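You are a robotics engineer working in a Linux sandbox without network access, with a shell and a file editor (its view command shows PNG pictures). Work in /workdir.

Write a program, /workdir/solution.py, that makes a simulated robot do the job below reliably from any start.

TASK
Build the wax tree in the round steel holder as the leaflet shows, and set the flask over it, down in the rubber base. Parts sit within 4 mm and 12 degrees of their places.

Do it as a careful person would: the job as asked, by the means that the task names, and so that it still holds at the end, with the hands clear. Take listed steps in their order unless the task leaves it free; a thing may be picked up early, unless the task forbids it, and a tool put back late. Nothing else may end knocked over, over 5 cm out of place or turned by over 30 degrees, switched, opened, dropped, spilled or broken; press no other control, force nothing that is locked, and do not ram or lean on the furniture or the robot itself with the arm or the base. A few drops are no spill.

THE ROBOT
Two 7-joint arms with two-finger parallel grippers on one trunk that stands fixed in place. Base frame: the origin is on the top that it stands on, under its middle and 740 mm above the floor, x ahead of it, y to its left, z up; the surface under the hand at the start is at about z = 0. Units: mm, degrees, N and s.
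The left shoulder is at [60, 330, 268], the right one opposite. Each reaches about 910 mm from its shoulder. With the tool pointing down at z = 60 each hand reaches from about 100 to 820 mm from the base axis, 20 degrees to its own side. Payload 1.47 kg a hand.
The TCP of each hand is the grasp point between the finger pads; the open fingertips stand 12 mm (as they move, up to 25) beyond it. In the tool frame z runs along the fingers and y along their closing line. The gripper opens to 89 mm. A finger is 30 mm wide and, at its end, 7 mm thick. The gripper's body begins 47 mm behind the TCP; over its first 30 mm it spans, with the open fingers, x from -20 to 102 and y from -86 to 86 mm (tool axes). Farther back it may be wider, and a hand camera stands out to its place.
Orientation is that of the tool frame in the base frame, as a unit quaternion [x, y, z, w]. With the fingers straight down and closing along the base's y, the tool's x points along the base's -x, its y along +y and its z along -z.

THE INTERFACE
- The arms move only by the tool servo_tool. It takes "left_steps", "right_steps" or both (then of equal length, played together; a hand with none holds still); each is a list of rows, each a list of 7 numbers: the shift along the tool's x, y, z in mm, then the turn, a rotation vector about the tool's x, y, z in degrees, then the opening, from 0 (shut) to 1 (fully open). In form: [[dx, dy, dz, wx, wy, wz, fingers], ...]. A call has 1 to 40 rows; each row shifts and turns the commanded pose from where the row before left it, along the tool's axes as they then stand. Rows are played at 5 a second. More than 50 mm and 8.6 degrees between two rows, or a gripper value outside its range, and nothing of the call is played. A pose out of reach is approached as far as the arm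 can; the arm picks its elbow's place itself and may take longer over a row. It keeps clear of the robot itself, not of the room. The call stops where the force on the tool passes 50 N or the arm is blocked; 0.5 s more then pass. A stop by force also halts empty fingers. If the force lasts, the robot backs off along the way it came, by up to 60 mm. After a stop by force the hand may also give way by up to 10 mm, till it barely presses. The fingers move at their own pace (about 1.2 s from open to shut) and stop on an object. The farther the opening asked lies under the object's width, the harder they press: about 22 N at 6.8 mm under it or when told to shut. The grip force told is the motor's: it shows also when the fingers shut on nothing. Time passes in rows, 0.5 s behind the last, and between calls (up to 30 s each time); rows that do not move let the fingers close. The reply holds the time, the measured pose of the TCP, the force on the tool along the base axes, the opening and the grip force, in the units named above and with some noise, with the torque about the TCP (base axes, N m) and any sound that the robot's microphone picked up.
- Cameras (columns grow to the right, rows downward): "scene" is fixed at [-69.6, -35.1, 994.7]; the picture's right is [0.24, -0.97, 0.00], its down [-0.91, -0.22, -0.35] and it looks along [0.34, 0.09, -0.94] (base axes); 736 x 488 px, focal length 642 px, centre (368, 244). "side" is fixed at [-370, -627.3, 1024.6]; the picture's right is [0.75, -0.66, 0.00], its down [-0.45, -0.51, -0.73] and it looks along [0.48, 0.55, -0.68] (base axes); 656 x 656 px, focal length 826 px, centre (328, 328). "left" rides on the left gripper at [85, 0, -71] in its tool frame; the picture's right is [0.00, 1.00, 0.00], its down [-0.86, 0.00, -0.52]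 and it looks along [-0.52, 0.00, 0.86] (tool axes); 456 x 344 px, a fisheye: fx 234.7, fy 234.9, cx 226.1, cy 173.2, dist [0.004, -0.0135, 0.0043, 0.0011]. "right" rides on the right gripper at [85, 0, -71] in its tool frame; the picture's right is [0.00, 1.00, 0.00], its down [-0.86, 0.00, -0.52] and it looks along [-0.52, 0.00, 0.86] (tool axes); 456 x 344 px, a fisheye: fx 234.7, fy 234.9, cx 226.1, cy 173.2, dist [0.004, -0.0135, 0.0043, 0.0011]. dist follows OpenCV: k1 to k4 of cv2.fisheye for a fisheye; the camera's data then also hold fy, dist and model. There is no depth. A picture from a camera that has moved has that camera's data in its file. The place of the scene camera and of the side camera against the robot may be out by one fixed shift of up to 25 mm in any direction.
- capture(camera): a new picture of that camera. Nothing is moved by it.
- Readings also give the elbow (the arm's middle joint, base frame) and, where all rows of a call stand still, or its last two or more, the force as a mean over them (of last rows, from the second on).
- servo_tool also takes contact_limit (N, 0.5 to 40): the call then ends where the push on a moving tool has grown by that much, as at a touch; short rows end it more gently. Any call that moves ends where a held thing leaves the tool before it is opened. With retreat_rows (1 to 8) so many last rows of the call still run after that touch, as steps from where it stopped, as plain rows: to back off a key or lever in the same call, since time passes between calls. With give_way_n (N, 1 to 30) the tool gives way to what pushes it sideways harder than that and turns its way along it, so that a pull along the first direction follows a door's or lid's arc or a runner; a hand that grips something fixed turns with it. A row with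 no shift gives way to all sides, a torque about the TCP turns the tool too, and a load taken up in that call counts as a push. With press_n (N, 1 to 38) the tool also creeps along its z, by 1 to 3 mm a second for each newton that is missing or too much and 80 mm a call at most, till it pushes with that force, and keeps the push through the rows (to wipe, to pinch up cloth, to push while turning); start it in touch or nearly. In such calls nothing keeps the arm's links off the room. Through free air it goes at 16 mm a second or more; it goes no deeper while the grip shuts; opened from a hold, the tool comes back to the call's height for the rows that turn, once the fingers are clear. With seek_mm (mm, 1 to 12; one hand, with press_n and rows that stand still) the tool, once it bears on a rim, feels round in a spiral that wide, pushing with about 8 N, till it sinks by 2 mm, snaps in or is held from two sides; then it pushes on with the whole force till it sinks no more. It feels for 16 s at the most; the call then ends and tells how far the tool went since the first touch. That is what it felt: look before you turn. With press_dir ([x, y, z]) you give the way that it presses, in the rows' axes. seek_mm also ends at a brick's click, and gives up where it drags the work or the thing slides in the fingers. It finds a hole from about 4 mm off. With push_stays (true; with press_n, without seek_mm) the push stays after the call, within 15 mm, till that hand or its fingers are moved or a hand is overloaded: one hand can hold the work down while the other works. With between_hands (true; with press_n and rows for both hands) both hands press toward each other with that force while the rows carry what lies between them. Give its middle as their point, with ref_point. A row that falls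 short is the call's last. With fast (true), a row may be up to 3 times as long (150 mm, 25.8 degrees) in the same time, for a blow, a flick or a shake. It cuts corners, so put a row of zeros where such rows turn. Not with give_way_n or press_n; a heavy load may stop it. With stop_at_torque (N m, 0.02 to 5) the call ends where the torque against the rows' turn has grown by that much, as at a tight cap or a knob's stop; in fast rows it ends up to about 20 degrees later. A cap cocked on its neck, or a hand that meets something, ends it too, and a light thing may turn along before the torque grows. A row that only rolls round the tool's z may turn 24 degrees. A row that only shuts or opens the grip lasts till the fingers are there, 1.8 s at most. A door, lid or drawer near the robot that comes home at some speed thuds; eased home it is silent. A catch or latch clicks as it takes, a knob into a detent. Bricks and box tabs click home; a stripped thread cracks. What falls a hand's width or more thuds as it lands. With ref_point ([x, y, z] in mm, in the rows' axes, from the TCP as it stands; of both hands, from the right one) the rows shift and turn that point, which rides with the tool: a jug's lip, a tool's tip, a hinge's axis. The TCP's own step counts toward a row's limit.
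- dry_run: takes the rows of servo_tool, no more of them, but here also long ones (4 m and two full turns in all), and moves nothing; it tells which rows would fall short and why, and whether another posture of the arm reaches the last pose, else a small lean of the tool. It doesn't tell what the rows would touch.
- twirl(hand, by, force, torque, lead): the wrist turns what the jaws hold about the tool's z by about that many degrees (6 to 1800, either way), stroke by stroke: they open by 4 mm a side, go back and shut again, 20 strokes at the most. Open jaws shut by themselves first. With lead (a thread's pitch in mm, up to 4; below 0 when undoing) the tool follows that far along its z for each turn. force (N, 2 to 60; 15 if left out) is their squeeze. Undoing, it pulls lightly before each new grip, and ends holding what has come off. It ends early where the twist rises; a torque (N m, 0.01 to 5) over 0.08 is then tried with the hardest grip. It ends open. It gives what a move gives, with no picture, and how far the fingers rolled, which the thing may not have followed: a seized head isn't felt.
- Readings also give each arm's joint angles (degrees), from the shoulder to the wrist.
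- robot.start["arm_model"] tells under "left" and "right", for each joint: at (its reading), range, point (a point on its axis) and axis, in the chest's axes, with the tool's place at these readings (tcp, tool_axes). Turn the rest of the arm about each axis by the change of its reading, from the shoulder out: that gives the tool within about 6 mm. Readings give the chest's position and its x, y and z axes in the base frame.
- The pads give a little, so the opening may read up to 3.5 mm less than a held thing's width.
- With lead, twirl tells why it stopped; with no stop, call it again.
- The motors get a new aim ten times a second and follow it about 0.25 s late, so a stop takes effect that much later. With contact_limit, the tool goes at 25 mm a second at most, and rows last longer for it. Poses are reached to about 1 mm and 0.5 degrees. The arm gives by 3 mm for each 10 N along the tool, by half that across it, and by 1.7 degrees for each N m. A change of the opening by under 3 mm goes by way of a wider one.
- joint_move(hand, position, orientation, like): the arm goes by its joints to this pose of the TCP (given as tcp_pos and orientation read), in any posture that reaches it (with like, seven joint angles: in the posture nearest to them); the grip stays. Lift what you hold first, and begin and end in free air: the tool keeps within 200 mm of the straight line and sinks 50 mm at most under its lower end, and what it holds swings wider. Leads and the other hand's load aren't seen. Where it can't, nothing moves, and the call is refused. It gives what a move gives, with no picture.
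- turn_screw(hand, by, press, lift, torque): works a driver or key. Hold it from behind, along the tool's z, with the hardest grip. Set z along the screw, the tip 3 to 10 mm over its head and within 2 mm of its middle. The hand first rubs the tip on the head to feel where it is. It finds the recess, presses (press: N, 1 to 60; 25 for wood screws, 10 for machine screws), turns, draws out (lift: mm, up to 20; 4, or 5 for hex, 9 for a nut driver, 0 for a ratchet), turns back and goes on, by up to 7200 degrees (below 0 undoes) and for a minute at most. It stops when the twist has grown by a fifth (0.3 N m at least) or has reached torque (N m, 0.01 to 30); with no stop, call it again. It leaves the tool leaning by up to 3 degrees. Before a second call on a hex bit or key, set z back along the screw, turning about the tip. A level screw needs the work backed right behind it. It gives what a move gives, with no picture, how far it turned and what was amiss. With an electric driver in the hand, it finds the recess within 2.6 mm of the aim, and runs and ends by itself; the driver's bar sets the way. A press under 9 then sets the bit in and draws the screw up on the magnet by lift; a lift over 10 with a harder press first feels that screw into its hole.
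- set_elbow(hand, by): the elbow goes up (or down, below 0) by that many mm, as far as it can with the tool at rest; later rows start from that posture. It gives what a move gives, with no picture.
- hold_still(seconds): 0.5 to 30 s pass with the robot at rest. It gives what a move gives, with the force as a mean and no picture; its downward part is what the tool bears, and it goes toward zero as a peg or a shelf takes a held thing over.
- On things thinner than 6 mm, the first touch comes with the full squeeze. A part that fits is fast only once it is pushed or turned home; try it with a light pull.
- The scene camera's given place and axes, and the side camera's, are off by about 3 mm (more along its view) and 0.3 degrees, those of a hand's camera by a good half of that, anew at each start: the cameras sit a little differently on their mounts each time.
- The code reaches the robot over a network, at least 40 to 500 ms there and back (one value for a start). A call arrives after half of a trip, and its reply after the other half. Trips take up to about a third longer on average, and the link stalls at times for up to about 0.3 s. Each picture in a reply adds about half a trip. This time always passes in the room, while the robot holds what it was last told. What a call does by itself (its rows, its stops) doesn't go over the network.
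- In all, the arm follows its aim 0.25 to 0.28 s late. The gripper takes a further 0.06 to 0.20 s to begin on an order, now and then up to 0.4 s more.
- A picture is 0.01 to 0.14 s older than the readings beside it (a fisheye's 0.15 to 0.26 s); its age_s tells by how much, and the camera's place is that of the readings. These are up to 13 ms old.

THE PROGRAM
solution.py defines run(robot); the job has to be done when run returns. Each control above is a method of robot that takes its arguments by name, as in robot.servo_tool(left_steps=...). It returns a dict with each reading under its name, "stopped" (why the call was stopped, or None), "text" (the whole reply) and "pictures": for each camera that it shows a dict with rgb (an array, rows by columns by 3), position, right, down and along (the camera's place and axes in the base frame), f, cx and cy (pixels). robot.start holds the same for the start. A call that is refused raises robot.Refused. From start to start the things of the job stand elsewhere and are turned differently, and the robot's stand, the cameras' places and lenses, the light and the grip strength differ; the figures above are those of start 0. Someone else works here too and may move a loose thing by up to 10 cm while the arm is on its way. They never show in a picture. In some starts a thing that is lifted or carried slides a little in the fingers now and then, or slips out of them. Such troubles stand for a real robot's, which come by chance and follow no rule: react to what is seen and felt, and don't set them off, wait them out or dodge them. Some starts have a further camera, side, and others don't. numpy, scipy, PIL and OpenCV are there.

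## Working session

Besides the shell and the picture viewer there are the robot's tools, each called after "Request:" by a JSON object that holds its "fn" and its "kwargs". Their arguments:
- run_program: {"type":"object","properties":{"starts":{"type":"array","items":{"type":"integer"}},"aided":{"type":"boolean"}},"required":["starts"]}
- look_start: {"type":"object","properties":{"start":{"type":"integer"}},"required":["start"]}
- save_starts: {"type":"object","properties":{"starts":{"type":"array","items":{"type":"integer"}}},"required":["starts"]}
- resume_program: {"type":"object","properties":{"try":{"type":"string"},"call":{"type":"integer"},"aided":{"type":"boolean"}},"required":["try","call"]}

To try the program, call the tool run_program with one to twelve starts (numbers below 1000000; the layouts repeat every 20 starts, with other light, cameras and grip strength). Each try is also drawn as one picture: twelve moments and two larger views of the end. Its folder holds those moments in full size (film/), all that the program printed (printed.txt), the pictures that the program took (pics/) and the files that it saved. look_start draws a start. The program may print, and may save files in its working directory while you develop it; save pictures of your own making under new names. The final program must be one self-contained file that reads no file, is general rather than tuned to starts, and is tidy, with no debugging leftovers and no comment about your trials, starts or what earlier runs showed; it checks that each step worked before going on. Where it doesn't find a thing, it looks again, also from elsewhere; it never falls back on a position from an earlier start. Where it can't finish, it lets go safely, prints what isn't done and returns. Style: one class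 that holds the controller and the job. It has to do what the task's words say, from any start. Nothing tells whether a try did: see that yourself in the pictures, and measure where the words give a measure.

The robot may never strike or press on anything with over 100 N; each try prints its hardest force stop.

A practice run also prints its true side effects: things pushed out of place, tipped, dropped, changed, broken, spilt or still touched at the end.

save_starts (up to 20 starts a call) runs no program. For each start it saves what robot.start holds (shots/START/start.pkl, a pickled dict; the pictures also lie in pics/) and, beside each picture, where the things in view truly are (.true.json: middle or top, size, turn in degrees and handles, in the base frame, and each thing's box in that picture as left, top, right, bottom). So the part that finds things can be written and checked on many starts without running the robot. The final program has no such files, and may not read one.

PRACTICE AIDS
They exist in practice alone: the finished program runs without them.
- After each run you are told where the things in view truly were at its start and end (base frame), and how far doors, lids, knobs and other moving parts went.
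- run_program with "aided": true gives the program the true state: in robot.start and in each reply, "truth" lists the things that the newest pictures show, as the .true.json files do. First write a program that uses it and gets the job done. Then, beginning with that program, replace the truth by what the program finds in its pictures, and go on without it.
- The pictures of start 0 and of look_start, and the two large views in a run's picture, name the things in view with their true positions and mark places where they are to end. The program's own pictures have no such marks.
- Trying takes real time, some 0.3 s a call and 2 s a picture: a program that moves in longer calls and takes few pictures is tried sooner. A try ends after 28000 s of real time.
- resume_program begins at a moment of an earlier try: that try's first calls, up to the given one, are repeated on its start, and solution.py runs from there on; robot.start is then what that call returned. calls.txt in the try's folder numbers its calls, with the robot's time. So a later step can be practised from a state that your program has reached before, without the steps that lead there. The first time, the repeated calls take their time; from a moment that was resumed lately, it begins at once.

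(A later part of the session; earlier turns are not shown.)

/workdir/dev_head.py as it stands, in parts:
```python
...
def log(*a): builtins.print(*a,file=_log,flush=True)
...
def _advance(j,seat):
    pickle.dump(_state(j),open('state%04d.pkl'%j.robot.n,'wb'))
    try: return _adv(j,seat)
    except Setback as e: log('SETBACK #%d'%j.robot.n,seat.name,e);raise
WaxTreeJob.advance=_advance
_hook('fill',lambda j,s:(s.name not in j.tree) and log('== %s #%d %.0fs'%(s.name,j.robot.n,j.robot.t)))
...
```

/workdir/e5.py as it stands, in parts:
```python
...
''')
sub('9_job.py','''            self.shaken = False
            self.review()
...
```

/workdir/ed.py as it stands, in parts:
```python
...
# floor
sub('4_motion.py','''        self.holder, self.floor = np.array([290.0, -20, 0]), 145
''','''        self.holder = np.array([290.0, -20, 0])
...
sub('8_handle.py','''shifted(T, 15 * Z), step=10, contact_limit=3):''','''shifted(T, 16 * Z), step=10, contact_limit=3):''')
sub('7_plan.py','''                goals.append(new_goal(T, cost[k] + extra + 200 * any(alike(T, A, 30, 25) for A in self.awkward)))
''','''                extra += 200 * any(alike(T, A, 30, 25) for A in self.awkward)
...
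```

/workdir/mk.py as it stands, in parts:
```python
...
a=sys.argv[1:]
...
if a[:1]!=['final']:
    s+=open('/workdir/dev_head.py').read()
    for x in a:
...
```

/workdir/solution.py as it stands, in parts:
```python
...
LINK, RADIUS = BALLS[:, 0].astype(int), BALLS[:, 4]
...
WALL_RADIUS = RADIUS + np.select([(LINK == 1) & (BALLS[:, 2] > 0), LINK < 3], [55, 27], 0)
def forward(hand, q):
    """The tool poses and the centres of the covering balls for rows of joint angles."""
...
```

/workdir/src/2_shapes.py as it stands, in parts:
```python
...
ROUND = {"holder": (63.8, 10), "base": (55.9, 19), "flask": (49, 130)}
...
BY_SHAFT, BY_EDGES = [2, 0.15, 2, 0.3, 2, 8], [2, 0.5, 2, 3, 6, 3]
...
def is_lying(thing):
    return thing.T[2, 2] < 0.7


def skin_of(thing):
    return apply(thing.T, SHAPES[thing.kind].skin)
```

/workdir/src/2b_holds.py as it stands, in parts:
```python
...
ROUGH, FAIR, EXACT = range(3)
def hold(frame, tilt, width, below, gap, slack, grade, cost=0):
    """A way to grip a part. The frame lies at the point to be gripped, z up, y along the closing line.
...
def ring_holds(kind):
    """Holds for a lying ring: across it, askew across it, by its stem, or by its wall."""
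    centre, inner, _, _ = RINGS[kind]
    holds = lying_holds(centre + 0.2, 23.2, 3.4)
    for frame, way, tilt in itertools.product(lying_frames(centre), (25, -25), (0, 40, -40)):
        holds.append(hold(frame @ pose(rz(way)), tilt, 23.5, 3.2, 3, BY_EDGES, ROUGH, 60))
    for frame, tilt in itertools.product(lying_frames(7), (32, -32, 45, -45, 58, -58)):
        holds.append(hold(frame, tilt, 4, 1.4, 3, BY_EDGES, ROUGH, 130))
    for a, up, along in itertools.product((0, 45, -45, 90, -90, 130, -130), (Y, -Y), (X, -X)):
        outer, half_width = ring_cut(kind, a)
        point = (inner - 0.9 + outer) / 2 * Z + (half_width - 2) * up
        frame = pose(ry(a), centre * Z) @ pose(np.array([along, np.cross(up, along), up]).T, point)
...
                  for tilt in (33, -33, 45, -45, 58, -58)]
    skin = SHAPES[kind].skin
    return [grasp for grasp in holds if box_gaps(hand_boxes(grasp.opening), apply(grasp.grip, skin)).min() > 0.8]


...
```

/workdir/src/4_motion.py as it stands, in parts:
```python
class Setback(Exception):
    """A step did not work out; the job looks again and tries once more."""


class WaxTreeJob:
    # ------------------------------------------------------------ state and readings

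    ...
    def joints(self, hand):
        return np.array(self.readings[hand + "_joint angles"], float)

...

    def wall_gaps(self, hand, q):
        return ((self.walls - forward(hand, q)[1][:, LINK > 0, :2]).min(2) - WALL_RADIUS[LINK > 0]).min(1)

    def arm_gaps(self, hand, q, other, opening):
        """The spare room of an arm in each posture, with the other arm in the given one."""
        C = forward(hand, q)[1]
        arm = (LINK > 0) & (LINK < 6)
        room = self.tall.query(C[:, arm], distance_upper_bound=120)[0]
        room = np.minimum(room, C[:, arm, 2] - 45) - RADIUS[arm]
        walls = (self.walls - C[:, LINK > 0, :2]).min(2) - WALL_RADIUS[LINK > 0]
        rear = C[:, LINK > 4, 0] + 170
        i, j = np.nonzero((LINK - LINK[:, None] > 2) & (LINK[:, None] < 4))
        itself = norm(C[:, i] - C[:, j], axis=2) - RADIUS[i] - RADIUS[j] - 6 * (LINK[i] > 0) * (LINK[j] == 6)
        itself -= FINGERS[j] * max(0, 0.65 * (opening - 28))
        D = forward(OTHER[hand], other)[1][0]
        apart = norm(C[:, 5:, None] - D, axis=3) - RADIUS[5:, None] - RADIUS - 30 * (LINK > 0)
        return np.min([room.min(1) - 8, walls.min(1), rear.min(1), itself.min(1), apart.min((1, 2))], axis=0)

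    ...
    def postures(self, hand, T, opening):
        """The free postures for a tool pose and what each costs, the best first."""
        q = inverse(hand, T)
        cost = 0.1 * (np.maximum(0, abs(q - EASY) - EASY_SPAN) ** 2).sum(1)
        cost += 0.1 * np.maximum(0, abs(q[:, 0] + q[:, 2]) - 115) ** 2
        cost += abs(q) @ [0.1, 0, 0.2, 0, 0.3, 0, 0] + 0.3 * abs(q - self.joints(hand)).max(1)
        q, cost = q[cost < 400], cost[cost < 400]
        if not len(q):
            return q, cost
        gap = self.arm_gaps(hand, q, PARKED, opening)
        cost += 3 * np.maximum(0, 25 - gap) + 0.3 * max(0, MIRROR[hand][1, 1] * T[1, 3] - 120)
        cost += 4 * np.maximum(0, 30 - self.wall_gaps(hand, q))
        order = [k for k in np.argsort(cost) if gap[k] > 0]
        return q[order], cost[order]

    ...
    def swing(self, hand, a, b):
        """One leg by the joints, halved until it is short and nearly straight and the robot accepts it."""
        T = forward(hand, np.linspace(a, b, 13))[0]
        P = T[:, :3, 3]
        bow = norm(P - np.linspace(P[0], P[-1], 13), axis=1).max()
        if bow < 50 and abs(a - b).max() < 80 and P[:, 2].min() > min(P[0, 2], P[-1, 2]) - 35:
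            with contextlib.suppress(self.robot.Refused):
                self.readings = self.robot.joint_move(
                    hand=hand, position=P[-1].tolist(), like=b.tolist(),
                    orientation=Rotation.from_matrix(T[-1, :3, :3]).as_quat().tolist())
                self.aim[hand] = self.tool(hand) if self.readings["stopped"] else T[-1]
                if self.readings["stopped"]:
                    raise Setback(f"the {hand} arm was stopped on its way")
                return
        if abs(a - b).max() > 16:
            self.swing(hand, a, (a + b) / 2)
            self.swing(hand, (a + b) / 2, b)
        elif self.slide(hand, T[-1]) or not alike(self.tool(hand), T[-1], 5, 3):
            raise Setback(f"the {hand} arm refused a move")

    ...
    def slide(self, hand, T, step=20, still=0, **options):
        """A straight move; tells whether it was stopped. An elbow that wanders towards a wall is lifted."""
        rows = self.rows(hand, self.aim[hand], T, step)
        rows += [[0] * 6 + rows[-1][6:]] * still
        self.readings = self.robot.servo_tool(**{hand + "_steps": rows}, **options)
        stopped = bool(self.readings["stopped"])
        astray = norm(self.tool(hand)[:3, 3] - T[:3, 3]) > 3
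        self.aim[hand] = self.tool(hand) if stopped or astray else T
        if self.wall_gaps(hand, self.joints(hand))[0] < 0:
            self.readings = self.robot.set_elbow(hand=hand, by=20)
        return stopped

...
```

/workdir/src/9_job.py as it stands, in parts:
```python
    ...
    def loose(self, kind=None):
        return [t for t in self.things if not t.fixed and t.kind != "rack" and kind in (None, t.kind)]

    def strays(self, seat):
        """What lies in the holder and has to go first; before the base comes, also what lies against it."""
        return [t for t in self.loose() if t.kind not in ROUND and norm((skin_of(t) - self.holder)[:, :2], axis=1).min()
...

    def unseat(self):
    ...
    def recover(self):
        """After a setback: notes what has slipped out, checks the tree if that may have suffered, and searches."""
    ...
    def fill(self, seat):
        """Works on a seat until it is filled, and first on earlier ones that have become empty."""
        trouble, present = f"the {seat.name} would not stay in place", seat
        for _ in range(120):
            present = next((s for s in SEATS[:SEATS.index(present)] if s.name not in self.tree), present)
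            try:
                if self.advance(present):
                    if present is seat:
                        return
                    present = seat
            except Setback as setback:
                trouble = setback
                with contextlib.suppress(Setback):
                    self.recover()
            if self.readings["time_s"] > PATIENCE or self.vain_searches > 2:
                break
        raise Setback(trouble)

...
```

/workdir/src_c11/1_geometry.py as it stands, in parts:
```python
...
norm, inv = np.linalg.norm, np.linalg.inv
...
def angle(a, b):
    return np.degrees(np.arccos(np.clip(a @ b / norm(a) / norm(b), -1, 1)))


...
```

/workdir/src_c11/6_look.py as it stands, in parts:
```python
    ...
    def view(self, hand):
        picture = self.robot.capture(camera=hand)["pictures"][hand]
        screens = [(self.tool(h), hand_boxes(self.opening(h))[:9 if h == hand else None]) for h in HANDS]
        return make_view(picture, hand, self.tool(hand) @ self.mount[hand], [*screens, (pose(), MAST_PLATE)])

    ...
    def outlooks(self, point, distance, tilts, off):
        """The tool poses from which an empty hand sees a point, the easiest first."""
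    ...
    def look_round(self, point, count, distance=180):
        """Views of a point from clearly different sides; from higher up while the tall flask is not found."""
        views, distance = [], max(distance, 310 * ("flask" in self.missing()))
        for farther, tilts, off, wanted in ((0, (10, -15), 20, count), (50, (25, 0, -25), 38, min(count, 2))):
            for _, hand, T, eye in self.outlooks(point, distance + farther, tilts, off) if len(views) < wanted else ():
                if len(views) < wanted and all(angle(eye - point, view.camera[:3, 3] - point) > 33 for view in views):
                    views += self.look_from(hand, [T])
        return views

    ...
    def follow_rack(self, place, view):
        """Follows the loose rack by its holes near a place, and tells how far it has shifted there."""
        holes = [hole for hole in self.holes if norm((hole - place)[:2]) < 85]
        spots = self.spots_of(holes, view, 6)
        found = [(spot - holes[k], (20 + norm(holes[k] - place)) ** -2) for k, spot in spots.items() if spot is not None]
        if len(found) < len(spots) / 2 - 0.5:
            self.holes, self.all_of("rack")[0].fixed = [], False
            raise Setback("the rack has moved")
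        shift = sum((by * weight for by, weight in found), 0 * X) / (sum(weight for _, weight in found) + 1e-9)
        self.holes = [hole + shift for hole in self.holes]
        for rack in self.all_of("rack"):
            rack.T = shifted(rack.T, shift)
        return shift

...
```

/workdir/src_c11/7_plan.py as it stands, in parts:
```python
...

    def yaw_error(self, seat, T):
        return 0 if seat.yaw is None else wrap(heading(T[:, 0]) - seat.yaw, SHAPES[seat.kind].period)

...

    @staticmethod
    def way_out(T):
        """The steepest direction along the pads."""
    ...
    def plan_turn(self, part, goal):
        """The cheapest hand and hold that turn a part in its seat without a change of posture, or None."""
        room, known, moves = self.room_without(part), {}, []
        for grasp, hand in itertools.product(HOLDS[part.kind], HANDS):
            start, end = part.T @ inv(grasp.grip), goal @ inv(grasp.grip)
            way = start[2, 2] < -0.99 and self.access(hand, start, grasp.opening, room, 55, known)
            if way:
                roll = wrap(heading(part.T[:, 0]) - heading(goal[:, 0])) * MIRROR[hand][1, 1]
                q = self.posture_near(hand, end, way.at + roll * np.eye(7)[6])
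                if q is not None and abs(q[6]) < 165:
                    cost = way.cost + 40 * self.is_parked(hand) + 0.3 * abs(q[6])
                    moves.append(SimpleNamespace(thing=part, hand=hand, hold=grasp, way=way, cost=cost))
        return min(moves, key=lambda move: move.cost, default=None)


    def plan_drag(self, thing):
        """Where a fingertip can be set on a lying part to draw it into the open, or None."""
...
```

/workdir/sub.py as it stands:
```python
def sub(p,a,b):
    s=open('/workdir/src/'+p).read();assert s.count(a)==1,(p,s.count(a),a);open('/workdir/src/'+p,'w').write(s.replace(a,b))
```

```bash
cd /workdir; cat > e1.py <<'E'
from sub import sub
sub('4_motion.py','''class Setback(Exception):
    """A step did not work out; the job looks again and tries once more."""


class WaxTreeJob:
''','''# ---------------------------------------------------------------- the robot at work

# Raised where a step did not work out; the job then looks again and tries once more.
Setback = RuntimeError


class WaxTreeJob:
    """Keeps a model of the things on the mat, checks it against the hand cameras, and fills seat after seat."""

''')
sub('4_motion.py','''            self.readings = self.robot.set_elbow(hand=hand, by=20)
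''','''            with contextlib.suppress(self.robot.Refused):
                self.readings = self.robot.set_elbow(hand=hand, by=20)
''')
sub('4_motion.py','''        walls = (self.walls - C[:, LINK > 0, :2]).min(2) - WALL_RADIUS[LINK > 0]
''','''        walls = self.wall_gaps(C)
''')
sub('4_motion.py','''walls.min(1), rear''','''walls, rear''')
sub('4_motion.py','''    def wall_gaps(self, hand, q):
        return ((self.walls - forward(hand, q)[1][:, LINK > 0, :2]).min(2) - WALL_RADIUS[LINK > 0]).min(1)
''','''    def wall_gaps(self, centres):
        return ((self.walls - centres[:, LINK > 0, :2]).min(2) - WALL_RADIUS[LINK > 0]).min(1)
''')
sub('4_motion.py','self.wall_gaps(hand, q))','self.wall_gaps(forward(hand, q)[1]))')
sub('4_motion.py','self.wall_gaps(hand, self.joints(hand))[0]','self.wall_gaps(forward(hand, self.joints(hand))[1])[0]')
sub('7_plan.py','''default=None)


    def plan_drag''','''default=None)

    def plan_drag''')
sub('9_job.py','''            except Setback as setback:
                trouble = setback
''','''            except Exception as setback:
                trouble = setback
''')
E
python e1.py
for f in src/[4-8]_*.py; do tail -c 200 $f | tail -2 | cat -A | cut -c1-60; done; for f in src/*.py; do echo $f; head -2 $f | cut -c1-50; done
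python mk.py final; awk 'length>118{print FILENAME":"FNR": "length}' src/*.py; python -m pyflakes solution.py 2>&1 | head -3; python - <<'E'
import re,ast
s=open('/workdir/solution.py').read();t=ast.parse(s)
names=[n.name for n in ast.walk(t) if isinstance(n,ast.FunctionDef)]+[x.id for n in t.body if isinstance(n,ast.Assign) for tt in n.targets for x in ast.walk(tt) if isinstance(x,ast.Name)]
print([n for n in names if len(re.findall(r'\b%s\b'%n,s))<2])
for f in ast.walk(t):
    if isinstance(f,ast.FunctionDef):
        st={x.id for x in ast.walk(f) if isinstance(x,ast.Name) and isinstance(x.ctx,ast.Store)}|{a.arg for a in f.args.args};ld={x.id for x in ast.walk(f) if isinstance(x,ast.Name) and isinstance(x.ctx,ast.Load)}
        if st-ld-{'_'}: print(f.name,st-ld-{'_'})
E
```

```text
        self.jaws[hand] = float(np.clip(opening, 0, 89))$
        self.slide(hand, self.aim[hand], still=still)$
                        self.admit(thing, confirmed)$
        self.survey_room()$
        if load.hold.slack == BY_SHAFT:$
            load.T = T$
                return min(options, key=lambda option: optio
        return None$
        self.inspect(hand, seat)$
$
src/1_geometry.py
"""Builds the wax tree in the steel holder and set

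src/2_shapes.py
# ------------------------------------------------

src/2b_holds.py

# ------------------------------------------------
src/3_vision.py
# ------------------------------------------------

src/4_motion.py
# ------------------------------------------------

src/5_stock.py

    # --------------------------------------------
src/6_look.py
    # --------------------------------------------

src/7_plan.py
    # --------------------------------------------

src/8_handle.py
    # --------------------------------------------

src/9_job.py
    # --------------------------------------------

2184 lines
src/2b_holds.py:48: 137
src/6_look.py:52: 119
src/6_look.py:180: 121
src/9_job.py:8: 120
python3.13: No module named pyflakes
['run', '__init__']
yaw_error {'self'}
```

```bash
cd /workdir; cat > e1.py <<'E'
from sub import sub
import glob
sub('2b_holds.py','''        holds += [hold(frame, tilt, outer - inner + 0.9, min(half_width - 0.4, 3.6), 2.6, BY_EDGES, ROUGH, 110 + 2 * abs(abs(tilt) - 45))
                  for tilt in (33, -33, 45, -45, 58, -58)]''','''        width, below = outer - inner + 0.9, min(half_width - 0.4, 3.6)
        holds += [hold(frame, tilt, width, below, 2.6, BY_EDGES, ROUGH, 110 + 2 * abs(abs(tilt) - 45))
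                  for tilt in (33, -33, 45, -45, 58, -58)]''')
sub('6_look.py','''            for _, hand, T, eye in self.outlooks(point, distance + farther, tilts, off) if len(views) < wanted else ():
                if len(views) < wanted and all(angle(eye - point, view.camera[:3, 3] - point) > 33 for view in views):
''','''            options = self.outlooks(point, distance + farther, tilts, off) if len(views) < wanted else ()
            for _, hand, T, eye in options:
                if len(views) < wanted and all(angle(eye - point, v.camera[:3, 3] - point) > 33 for v in views):
''')
sub('6_look.py','''        found = [(spot - holes[k], (20 + norm(holes[k] - place)) ** -2) for k, spot in spots.items() if spot is not None]
''','''        found = [(spot - holes[k], (20 + norm(holes[k] - place)) ** -2)
                 for k, spot in spots.items() if spot is not None]
''')
sub('9_job.py','''        return [t for t in self.loose() if t.kind not in ROUND and norm((skin_of(t) - self.holder)[:, :2], axis=1).min()
                < (48 if seat.kind != "base" else 72 if is_lying(t) else 62)]
''','''        def is_stray(part):
            nearest = norm((skin_of(part) - self.holder)[:, :2], axis=1).min()
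            return nearest < (48 if seat.kind != "base" else 72 if is_lying(part) else 62)

        return [part for part in self.loose() if part.kind not in ROUND and is_stray(part)]
''')
sub('7_plan.py','''    def yaw_error(self, seat, T):''','''    @staticmethod
    def yaw_error(seat, T):''')
sub('9_job.py','''                with contextlib.suppress(Setback):
                    self.recover()''','''                with contextlib.suppress(Exception):
                    self.recover()''')
sub('9_job.py','''        except Setback as setback:
            print(''','''        except Exception as setback:
            print(''')
for f in sorted(glob.glob('src/*.py')):
    s=open(f).read().strip('\n')+'\n'
    if f[4] in '123': s+='\n\n'
    elif f[4]!='9': s+='\n'
    open(f,'w').write(s)
s=open('dev_head.py').read()
s=s.replace("    except Setback as e: log('SETBACK #%d'%j.robot.n,seat.name,e);raise\n","    except Exception as e: log('SETBACK #%d'%j.robot.n,seat.name,e,'' if type(e) is Setback else 'CRASH'+traceback.format_exc());raise\n")
s+='''
def _guard(name):
    f=getattr(WaxTreeJob,name)
    def g(j,*a):
        try: return f(j,*a)
        except Exception as e:
            log('SETBACK in',name,e,'' if type(e) is Setback else 'CRASH'+traceback.format_exc());raise
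    setattr(WaxTreeJob,name,g)
for _n in ('recover','survey','build'): _guard(_n)
'''
open('dev_head.py','w').write(s)
E
python e1.py; python mk.py final; python mk.py
```

```text
2194 lines
2301 lines
```

Request:
{"fn": "run_program", "kwargs": {"starts": [303,317,302,304,306,311,313,315], "aided": true}}

```text
start 303: the program ran to its end; ended at 2042 s after 1337 calls; force stops 0; side effects: none; picture: runs/035_start303/film.png
truly, at the start (base frame, mm): rubber sprue base middle [397.0, -285.0, 10.0], turned -28.0 degrees; short wax trunk middle [126.0, 141.0, 14.0], turned -7.0 degrees; wax runner middle [235.0, -338.0, 9.0], turned -148.0 degrees; green signet pattern middle [139.0, 256.0, 4.0], turned -23.0 degrees; green signet pattern middle [375.0, 281.0, 4.0], turned 124.0 degrees; green signet pattern middle [200.0, 173.0, 4.0], turned -26.0 degrees; green signet pattern middle [241.0, -246.0, 4.0], turned 140.0 degrees; green signet pattern middle [179.0, -52.0, 4.0], turned 11.0 degrees; long wax trunk middle [216.0, 40.0, 23.0], turned 145.0 degrees; wax runner middle [461.0, -147.0, 9.0], turned 99.0 degrees; blue band pattern middle [302.0, 215.0, 25.0], turned 3.0 degrees; blue band pattern middle [304.0, 175.0, 25.0], turned 3.0 degrees; blue band pattern middle [305.0, 135.0, 25.0], turned 3.0 degrees; blue band pattern middle [307.0, 95.0, 25.0], turned 3.0 degrees; blue band pattern middle [309.0, 55.0, 25.0], turned 3.0 degrees; purple heart pattern middle [442.0, -30.0, 18.0], turned -155.0 degrees
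truly, at the end (base frame, mm): rubber sprue base middle [337.0, -69.0, 14.0], turned -30.0 degrees; short wax trunk middle [338.0, -69.0, 26.0], turned -2.0 degrees; wax runner middle [337.0, -72.0, 89.0], turned -18.0 degrees; green signet pattern middle [330.0, -99.0, 55.0], turned -109.0 degrees; green signet pattern middle [329.0, -44.0, 55.0], turned 112.0 degrees; green signet pattern middle [364.0, -85.0, 55.0], turned 146.0 degrees; green signet pattern middle [362.0, -53.0, 55.0], turned -140.0 degrees; long wax trunk middle [338.0, -69.0, 65.0], turned 138.0 degrees; wax runner middle [340.0, -68.0, 41.0], turned 128.0 degrees; blue band pattern middle [331.0, -97.0, 102.0], turned -108.0 degrees; blue band pattern middle [331.0, -42.0, 102.0], turned -72.0 degrees; blue band pattern middle [362.0, -86.0, 102.0], turned 143.0 degrees; blue band pattern middle [308.0, -69.0, 102.0], turned -179.0 degrees; blue band pattern middle [363.0, -52.0, 102.0], turned -145.0 degrees; purple heart pattern middle [338.0, -69.0, 108.0], turned -90.0 degrees; perforated steel flask middle [338.0, -68.0, 74.0], turned 39.0 degrees

start 317: the program ran to its end; ended at 2708 s after 1559 calls; force stops 0; side effects: none; picture: runs/035_start317/film.png
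truly, at the start (base frame, mm): rubber sprue base middle [495.0, -221.0, 10.0], turned 83.0 degrees; short wax trunk middle [172.0, 169.0, 14.0], turned 97.0 degrees; wax runner middle [288.0, -231.0, 9.0], turned -70.0 degrees; green signet pattern middle [481.0, 154.0, 4.0], turned -55.0 degrees; green signet pattern middle [189.0, 104.0, 4.0], turned -16.0 degrees; green signet pattern middle [166.0, 304.0, 4.0], turned 26.0 degrees; green signet pattern middle [312.0, -17.0, 13.0], turned -5.0 degrees; green signet pattern middle [200.0, -176.0, 4.0], turned -136.0 degrees; long wax trunk middle [249.0, 6.0, 23.0], turned -71.0 degrees; wax runner middle [180.0, -34.0, 9.0], turned 157.0 degrees; blue band pattern middle [312.0, 231.0, 25.0], turned 2.0 degrees; blue band pattern middle [313.0, 191.0, 25.0], turned 2.0 degrees; blue band pattern middle [315.0, 151.0, 25.0], turned 2.0 degrees; blue band pattern middle [316.0, 111.0, 25.0], turned 2.0 degrees; blue band pattern middle [318.0, 71.0, 25.0], turned 2.0 degrees; purple heart pattern middle [290.0, 329.0, 18.0], turned -155.0 degrees
truly, at the end (base frame, mm): rubber sprue base middle [336.0, -70.0, 14.0], turned 80.0 degrees; short wax trunk middle [336.0, -70.0, 26.0], turned 92.0 degrees; wax runner middle [339.0, -72.0, 89.0], turned 54.0 degrees; green signet pattern middle [309.0, -69.0, 55.0], turned 178.0 degrees; green signet pattern middle [359.0, -55.0, 55.0], turned -145.0 degrees; green signet pattern middle [327.0, -44.0, 55.0], turned -66.0 degrees; green signet pattern middle [327.0, -99.0, 55.0], turned 74.0 degrees; green signet pattern middle [361.0, -87.0, 55.0], turned 145.0 degrees; long wax trunk middle [337.0, -70.0, 65.0], turned -68.0 degrees; wax runner middle [339.0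, -68.0, 41.0], turned 124.0 degrees; blue band pattern middle [328.0, -96.0, 102.0], turned -108.0 degrees; blue band pattern middle [327.0, -42.0, 102.0], turned 108.0 degrees; blue band pattern middle [360.0, -87.0, 102.0], turned 144.0 degrees; blue band pattern middle [308.0, -70.0, 102.0], turned 179.0 degrees; blue band pattern middle [360.0, -55.0, 102.0], turned -143.0 degrees; purple heart pattern middle [337.0, -70.0, 108.0], turned -90.0 degrees

start 302: the program ran to its end; ended at 1415 s after 992 calls; force stops 0; side effects: none; picture: runs/035_start302/film.png
truly, at the start (base frame, mm): rubber sprue base middle [411.0, -266.0, 10.0], turned -86.0 degrees; short wax trunk middle [152.0, 272.0, 14.0], turned 86.0 degrees; wax runner middle [171.0, -199.0, 9.0], turned 148.0 degrees; green signet pattern middle [510.0, 253.0, 4.0], turned -135.0 degrees; green signet pattern middle [413.0, 233.0, 4.0], turned 17.0 degrees; green signet pattern middle [452.0, 105.0, 4.0], turned 2.0 degrees; green signet pattern middle [273.0, -227.0, 4.0], turned 159.0 degrees; green signet pattern middle [444.0, -164.0, 4.0], turned -174.0 degrees; long wax trunk middle [240.0, -166.0, 23.0], turned -91.0 degrees; wax runner middle [205.0, -339.0, 9.0], turned -1.0 degrees; blue band pattern middle [172.0, 206.0, 25.0], turned 32.0 degrees; blue band pattern middle [194.0, 172.0, 25.0], turned 32.0 degrees; blue band pattern middle [215.0, 138.0, 25.0], turned 32.0 degrees; blue band pattern middle [236.0, 104.0, 25.0], turned 32.0 degrees; blue band pattern middle [258.0, 71.0, 25.0], turned 32.0 degrees; purple heart pattern middle [168.0, -66.0, 18.0], turned 1.0 degrees
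truly, at the end (base frame, mm): rubber sprue base middle [337.0, -71.0, 14.0], turned -84.0 degrees; short wax trunk middle [337.0, -71.0, 26.0], turned 119.0 degrees; wax runner middle [335.0, -71.0, 41.0], turned -91.0 degrees; green signet pattern middle [326.0, -98.0, 55.0], turned -109.0 degrees; green signet pattern middle [328.0, -45.0, 55.0], turned 110.0 degrees; green signet pattern middle [361.0, -87.0, 55.0], turned -35.0 degrees; green signet pattern middle [308.0, -72.0, 55.0], turned 179.0 degrees; green signet pattern middle [363.0, -53.0, 55.0], turned 42.0 degrees; long wax trunk middle [337.0, -71.0, 65.0], turned -85.0 degrees; wax runner middle [340.0, -69.0, 89.0], turned 126.0 degrees; blue band pattern middle [328.0, -98.0, 102.0], turned 72.0 degrees; blue band pattern middle [328.0, -45.0, 102.0], turned 108.0 degrees; blue band pattern middle [360.0, -89.0, 102.0], turned 144.0 degrees; blue band pattern middle [308.0, -72.0, 102.0], turned 180.0 degrees; blue band pattern middle [361.0, -55.0, 102.0], turned 36.0 degrees; purple heart pattern middle [338.0, -71.0, 108.0], turned 91.0 degrees

start 304: the program ran to its end; ended at 1636 s after 1058 calls; force stops 0; side effects: none; picture: runs/035_start304/film.png
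truly, at the start (base frame, mm): rubber sprue base middle [320.0, -282.0, 10.0], turned 118.0 degrees; short wax trunk middle [365.0, 64.0, 14.0], turned -97.0 degrees; wax runner middle [334.0, -104.0, 9.0], turned -72.0 degrees; green signet pattern middle [214.0, 244.0, 4.0], turned 80.0 degrees; green signet pattern middle [222.0, 339.0, 4.0], turned 65.0 degrees; green signet pattern middle [332.0, 213.0, 4.0], turned 81.0 degrees; green signet pattern middle [89.0, -104.0, 4.0], turned 40.0 degrees; green signet pattern middle [204.0, -117.0, 12.0], turned 112.0 degrees; long wax trunk middle [401.0, -149.0, 23.0], turned 104.0 degrees; wax runner middle [180.0, -255.0, 9.0], turned -50.0 degrees; blue band pattern middle [181.0, 134.0, 25.0], turned -18.0 degrees; blue band pattern middle [168.0, 96.0, 25.0], turned -18.0 degrees; blue band pattern middle [156.0, 58.0, 25.0], turned -18.0 degrees; blue band pattern middle [143.0, 20.0, 25.0], turned -18.0 degrees; blue band pattern middle [130.0, -18.0, 25.0], turned -18.0 degrees; purple heart pattern middle [362.0, 19.0, 18.0], turned -155.0 degrees
truly, at the end (base frame, mm): rubber sprue base middle [237.0, -70.0, 14.0], turned 117.0 degrees; short wax trunk middle [237.0, -70.0, 26.0], turned -72.0 degrees; wax runner middle [239.0, -72.0, 41.0], turned 54.0 degrees; green signet pattern middle [259.0, -86.0, 55.0], turned -36.0 degrees; green signet pattern middle [228.0, -41.0, 55.0], turned -71.0 degrees; green signet pattern middle [227.0, -96.0, 55.0], turned 73.0 degrees; green signet pattern middle [207.0, -69.0, 55.0], turned 176.0 degrees; green signet pattern middle [259.0, -52.0, 55.0], turned 34.0 degrees; long wax trunk middle [237.0, -70.0, 65.0], turned 101.0 degrees; wax runner middle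 [239.0, -69.0, 89.0], turned 127.0 degrees; blue band pattern middle [229.0, -98.0, 102.0], turned 72.0 degrees; blue band pattern middle [228.0, -43.0, 102.0], turned 109.0 degrees; blue band pattern middle [261.0, -89.0, 102.0], turned 145.0 degrees; blue band pattern middle [208.0, -73.0, 102.0], turned 0.0 degrees; blue band pattern middle [260.0, -53.0, 102.0], turned -143.0 degrees; purple heart pattern middle [237.0, -70.0, 108.0], turned -89.0 degrees

start 306: the program ran to its end; ended at 2036 s after 1359 calls; force stops 0; side effects: none; picture: runs/035_start306/film.png
truly, at the start (base frame, mm): rubber sprue base middle [399.0, -216.0, 10.0], turned -28.0 degrees; short wax trunk middle [425.0, 210.0, 14.0], turned 179.0 degrees; wax runner middle [198.0, -272.0, 9.0], turned -162.0 degrees; green signet pattern middle [177.0, 21.0, 4.0], turned -26.0 degrees; green signet pattern middle [288.0, 37.0, 13.0], turned 148.0 degrees; green signet pattern middle [96.0, 12.0, 4.0], turned 53.0 degrees; green signet pattern middle [268.0, -202.0, 4.0], turned -160.0 degrees; green signet pattern middle [78.0, -90.0, 4.0], turned -118.0 degrees; long wax trunk middle [278.0, -24.0, 27.0], turned 75.0 degrees; wax runner middle [408.0, -35.0, 9.0], turned 165.0 degrees; blue band pattern middle [255.0, 268.0, 25.0], turned -1.0 degrees; blue band pattern middle [254.0, 228.0, 25.0], turned -1.0 degrees; blue band pattern middle [254.0, 188.0, 25.0], turned -1.0 degrees; blue band pattern middle [253.0, 148.0, 25.0], turned -1.0 degrees; blue band pattern middle [253.0, 108.0, 25.0], turned -1.0 degrees; purple heart pattern middle [379.0, 37.0, 18.0], turned 32.0 degrees
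truly, at the end (base frame, mm): rubber sprue base middle [287.0, -21.0, 14.0], turned -26.0 degrees; short wax trunk middle [287.0, -21.0, 26.0], turned -180.0 degrees; wax runner middle [285.0, -24.0, 89.0], turned -16.0 degrees; green signet pattern middle [312.0, -38.0, 55.0], turned -36.0 degrees; green signet pattern middle [310.0, -2.0, 55.0], turned 35.0 degrees; green signet pattern middle [259.0, -21.0, 55.0], turned -178.0 degrees; green signet pattern middle [278.0, -47.0, 55.0], turned -107.0 degrees; green signet pattern middle [279.0, 6.0, 55.0], turned 106.0 degrees; long wax trunk middle [286.0, -21.0, 65.0], turned 89.0 degrees; wax runner middle [289.0, -19.0, 41.0], turned 126.0 degrees; blue band pattern middle [275.0, 5.0, 102.0], turned -71.0 degrees; blue band pattern middle [277.0, -48.0, 102.0], turned -108.0 degrees; blue band pattern middle [310.0, -39.0, 102.0], turned -33.0 degrees; blue band pattern middle [256.0, -23.0, 102.0], turned -179.0 degrees; blue band pattern middle [308.0, -5.0, 102.0], turned 39.0 degrees; purple heart pattern middle [286.0, -21.0, 108.0], turned 90.0 degrees

start 311: the program ran to its end; ended at 1548 s after 1051 calls; force stops 0; side effects: none; picture: runs/035_start311/film.png
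truly, at the start (base frame, mm): rubber sprue base middle [349.0, -175.0, 10.0], turned -90.0 degrees; short wax trunk middle [289.0, 12.0, 18.0], turned -175.0 degrees; wax runner middle [49.0, -218.0, 9.0], turned 175.0 degrees; green signet pattern middle [291.0, 108.0, 4.0], turned -168.0 degrees; green signet pattern middle [97.0, -35.0, 4.0], turned 58.0 degrees; green signet pattern middle [94.0, 52.0, 4.0], turned -83.0 degrees; green signet pattern middle [281.0, -45.0, 8.0], turned -171.0 degrees; green signet pattern middle [136.0, -159.0, 4.0], turned 110.0 degrees; long wax trunk middle [316.0, 264.0, 23.0], turned 92.0 degrees; wax runner middle [404.0, -56.0, 9.0], turned 33.0 degrees; blue band pattern middle [252.0, 265.0, 25.0], turned 0.0 degrees; blue band pattern middle [252.0, 225.0, 25.0], turned 0.0 degrees; blue band pattern middle [252.0, 185.0, 25.0], turned 0.0 degrees; blue band pattern middle [252.0, 145.0, 25.0], turned 0.0 degrees; blue band pattern middle [252.0, 105.0, 25.0], turned 0.0 degrees; purple heart pattern middle [53.0, 232.0, 18.0], turned 153.0 degrees
truly, at the end (base frame, mm): rubber sprue base middle [287.0, -21.0, 14.0], turned -88.0 degrees; short wax trunk middle [287.0, -21.0, 26.0], turned 178.0 degrees; wax runner middle [290.0, -22.0, 89.0], turned 54.0 degrees; green signet pattern middle [280.0, -47.0, 55.0], turned -107.0 degrees; green signet pattern middle [259.0, -20.0, 55.0], turned -179.0 degrees; green signet pattern middle [279.0, 5.0, 55.0], turned 110.0 degrees; green signet pattern middle [312.0, -3.0, 55.0], turned -144.0 degrees; green signet pattern middle [312.0, -36.0, 55.0], turned 146.0 degrees; long wax trunk middle [287.0, -21.0, 65.0], turned 93.0 degrees; wax runner middle [286.0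, -23.0, 41.0], turned -18.0 degrees; blue band pattern middle [279.0, -47.0, 102.0], turned -108.0 degrees; blue band pattern middle [278.0, 7.0, 102.0], turned -72.0 degrees; blue band pattern middle [311.0, -37.0, 102.0], turned -36.0 degrees; blue band pattern middle [258.0, -21.0, 102.0], turned -180.0 degrees; blue band pattern middle [311.0, -4.0, 102.0], turned -144.0 degrees; purple heart pattern middle [287.0, -21.0, 108.0], turned 90.0 degrees

start 313: the program ran to its end; ended at 1644 s after 1041 calls; force stops 0; side effects: none; picture: runs/035_start313/film.png
truly, at the start (base frame, mm): rubber sprue base middle [368.0, -240.0, 10.0], turned -69.0 degrees; short wax trunk middle [401.0, 207.0, 14.0], turned -92.0 degrees; wax runner middle [118.0, 20.0, 9.0], turned 117.0 degrees; green signet pattern middle [193.0, 53.0, 4.0], turned 142.0 degrees; green signet pattern middle [291.0, 24.0, 8.0], turned 63.0 degrees; green signet pattern middle [227.0, -115.0, 4.0], turned -20.0 degrees; green signet pattern middle [340.0, 30.0, 8.0], turned 40.0 degrees; green signet pattern middle [171.0, -146.0, 4.0], turned -70.0 degrees; long wax trunk middle [78.0, 241.0, 23.0], turned 56.0 degrees; wax runner middle [229.0, -224.0, 9.0], turned 19.0 degrees; blue band pattern middle [246.0, 299.0, 25.0], turned 0.0 degrees; blue band pattern middle [245.0, 259.0, 25.0], turned 0.0 degrees; blue band pattern middle [245.0, 219.0, 25.0], turned 0.0 degrees; blue band pattern middle [245.0, 179.0, 25.0], turned 0.0 degrees; blue band pattern middle [245.0, 139.0, 25.0], turned 0.0 degrees; purple heart pattern middle [442.0, 102.0, 18.0], turned 133.0 degrees
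truly, at the end (base frame, mm): rubber sprue base middle [286.0, -20.0, 14.0], turned -65.0 degrees; short wax trunk middle [286.0, -20.0, 26.0], turned -90.0 degrees; wax runner middle [286.0, -23.0, 41.0], turned -19.0 degrees; green signet pattern middle [311.0, -1.0, 55.0], turned 39.0 degrees; green signet pattern middle [312.0, -38.0, 55.0], turned -36.0 degrees; green signet pattern middle [276.0, 9.0, 55.0], turned 107.0 degrees; green signet pattern middle [259.0, -18.0, 55.0], turned -178.0 degrees; green signet pattern middle [279.0, -48.0, 55.0], turned -109.0 degrees; long wax trunk middle [287.0, -20.0, 65.0], turned -174.0 degrees; wax runner middle [284.0, -20.0, 89.0], turned -90.0 degrees; blue band pattern middle [278.0, -47.0, 102.0], turned 72.0 degrees; blue band pattern middle [276.0, 8.0, 102.0], turned -72.0 degrees; blue band pattern middle [310.0, -37.0, 102.0], turned 145.0 degrees; blue band pattern middle [257.0, -19.0, 102.0], turned -179.0 degrees; blue band pattern middle [309.0, -2.0, 102.0], turned 37.0 degrees; purple heart pattern middle [287.0, -20.0, 108.0], turned 90.0 degrees

start 315: the program ran to its end; ended at 1796 s after 1123 calls; force stops 0; side effects: none; picture: runs/035_start315/film.png
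truly, at the start (base frame, mm): rubber sprue base middle [362.0, -267.0, 10.0], turned 59.0 degrees; short wax trunk middle [261.0, -171.0, 14.0], turned -90.0 degrees; wax runner middle [195.0, -220.0, 9.0], turned 172.0 degrees; green signet pattern middle [421.0, 231.0, 4.0], turned 160.0 degrees; green signet pattern middle [425.0, 179.0, 4.0], turned -24.0 degrees; green signet pattern middle [134.0, -95.0, 4.0], turned 116.0 degrees; green signet pattern middle [343.0, -136.0, 4.0], turned 134.0 degrees; green signet pattern middle [424.0, -37.0, 4.0], turned -91.0 degrees; long wax trunk middle [330.0, 261.0, 23.0], turned 136.0 degrees; wax runner middle [128.0, 6.0, 9.0], turned -7.0 degrees; blue band pattern middle [193.0, 261.0, 25.0], turned 10.0 degrees; blue band pattern middle [200.0, 222.0, 25.0], turned 10.0 degrees; blue band pattern middle [207.0, 183.0, 25.0], turned 10.0 degrees; blue band pattern middle [215.0, 143.0, 25.0], turned 10.0 degrees; blue band pattern middle [222.0, 104.0, 25.0], turned 10.0 degrees; purple heart pattern middle [255.0, 334.0, 18.0], turned 28.0 degrees
truly, at the end (base frame, mm): rubber sprue base middle [287.0, -19.0, 14.0], turned 60.0 degrees; short wax trunk middle [288.0, -19.0, 26.0], turned -63.0 degrees; wax runner middle [287.0, -22.0, 89.0], turned -18.0 degrees; green signet pattern middle [280.0, -49.0, 55.0], turned -111.0 degrees; green signet pattern middle [311.0, -34.0, 55.0], turned -39.0 degrees; green signet pattern middle [259.0, -22.0, 55.0], turned -176.0 degrees; green signet pattern middle [312.0, -1.0, 55.0], turned 36.0 degrees; green signet pattern middle [279.0, 6.0, 55.0], turned 109.0 degrees; long wax trunk middle [288.0, -20.0, 65.0], turned 124.0 degrees; wax runner middle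 [290.0, -18.0, 41.0], turned 127.0 degrees; blue band pattern middle [279.0, -47.0, 102.0], turned 72.0 degrees; blue band pattern middle [279.0, 6.0, 102.0], turned -72.0 degrees; blue band pattern middle [312.0, -35.0, 102.0], turned 144.0 degrees; blue band pattern middle [259.0, -20.0, 102.0], turned 178.0 degrees; blue band pattern middle [311.0, -4.0, 102.0], turned 36.0 degrees; purple heart pattern middle [288.0, -20.0, 108.0], turned 90.0 degrees
```

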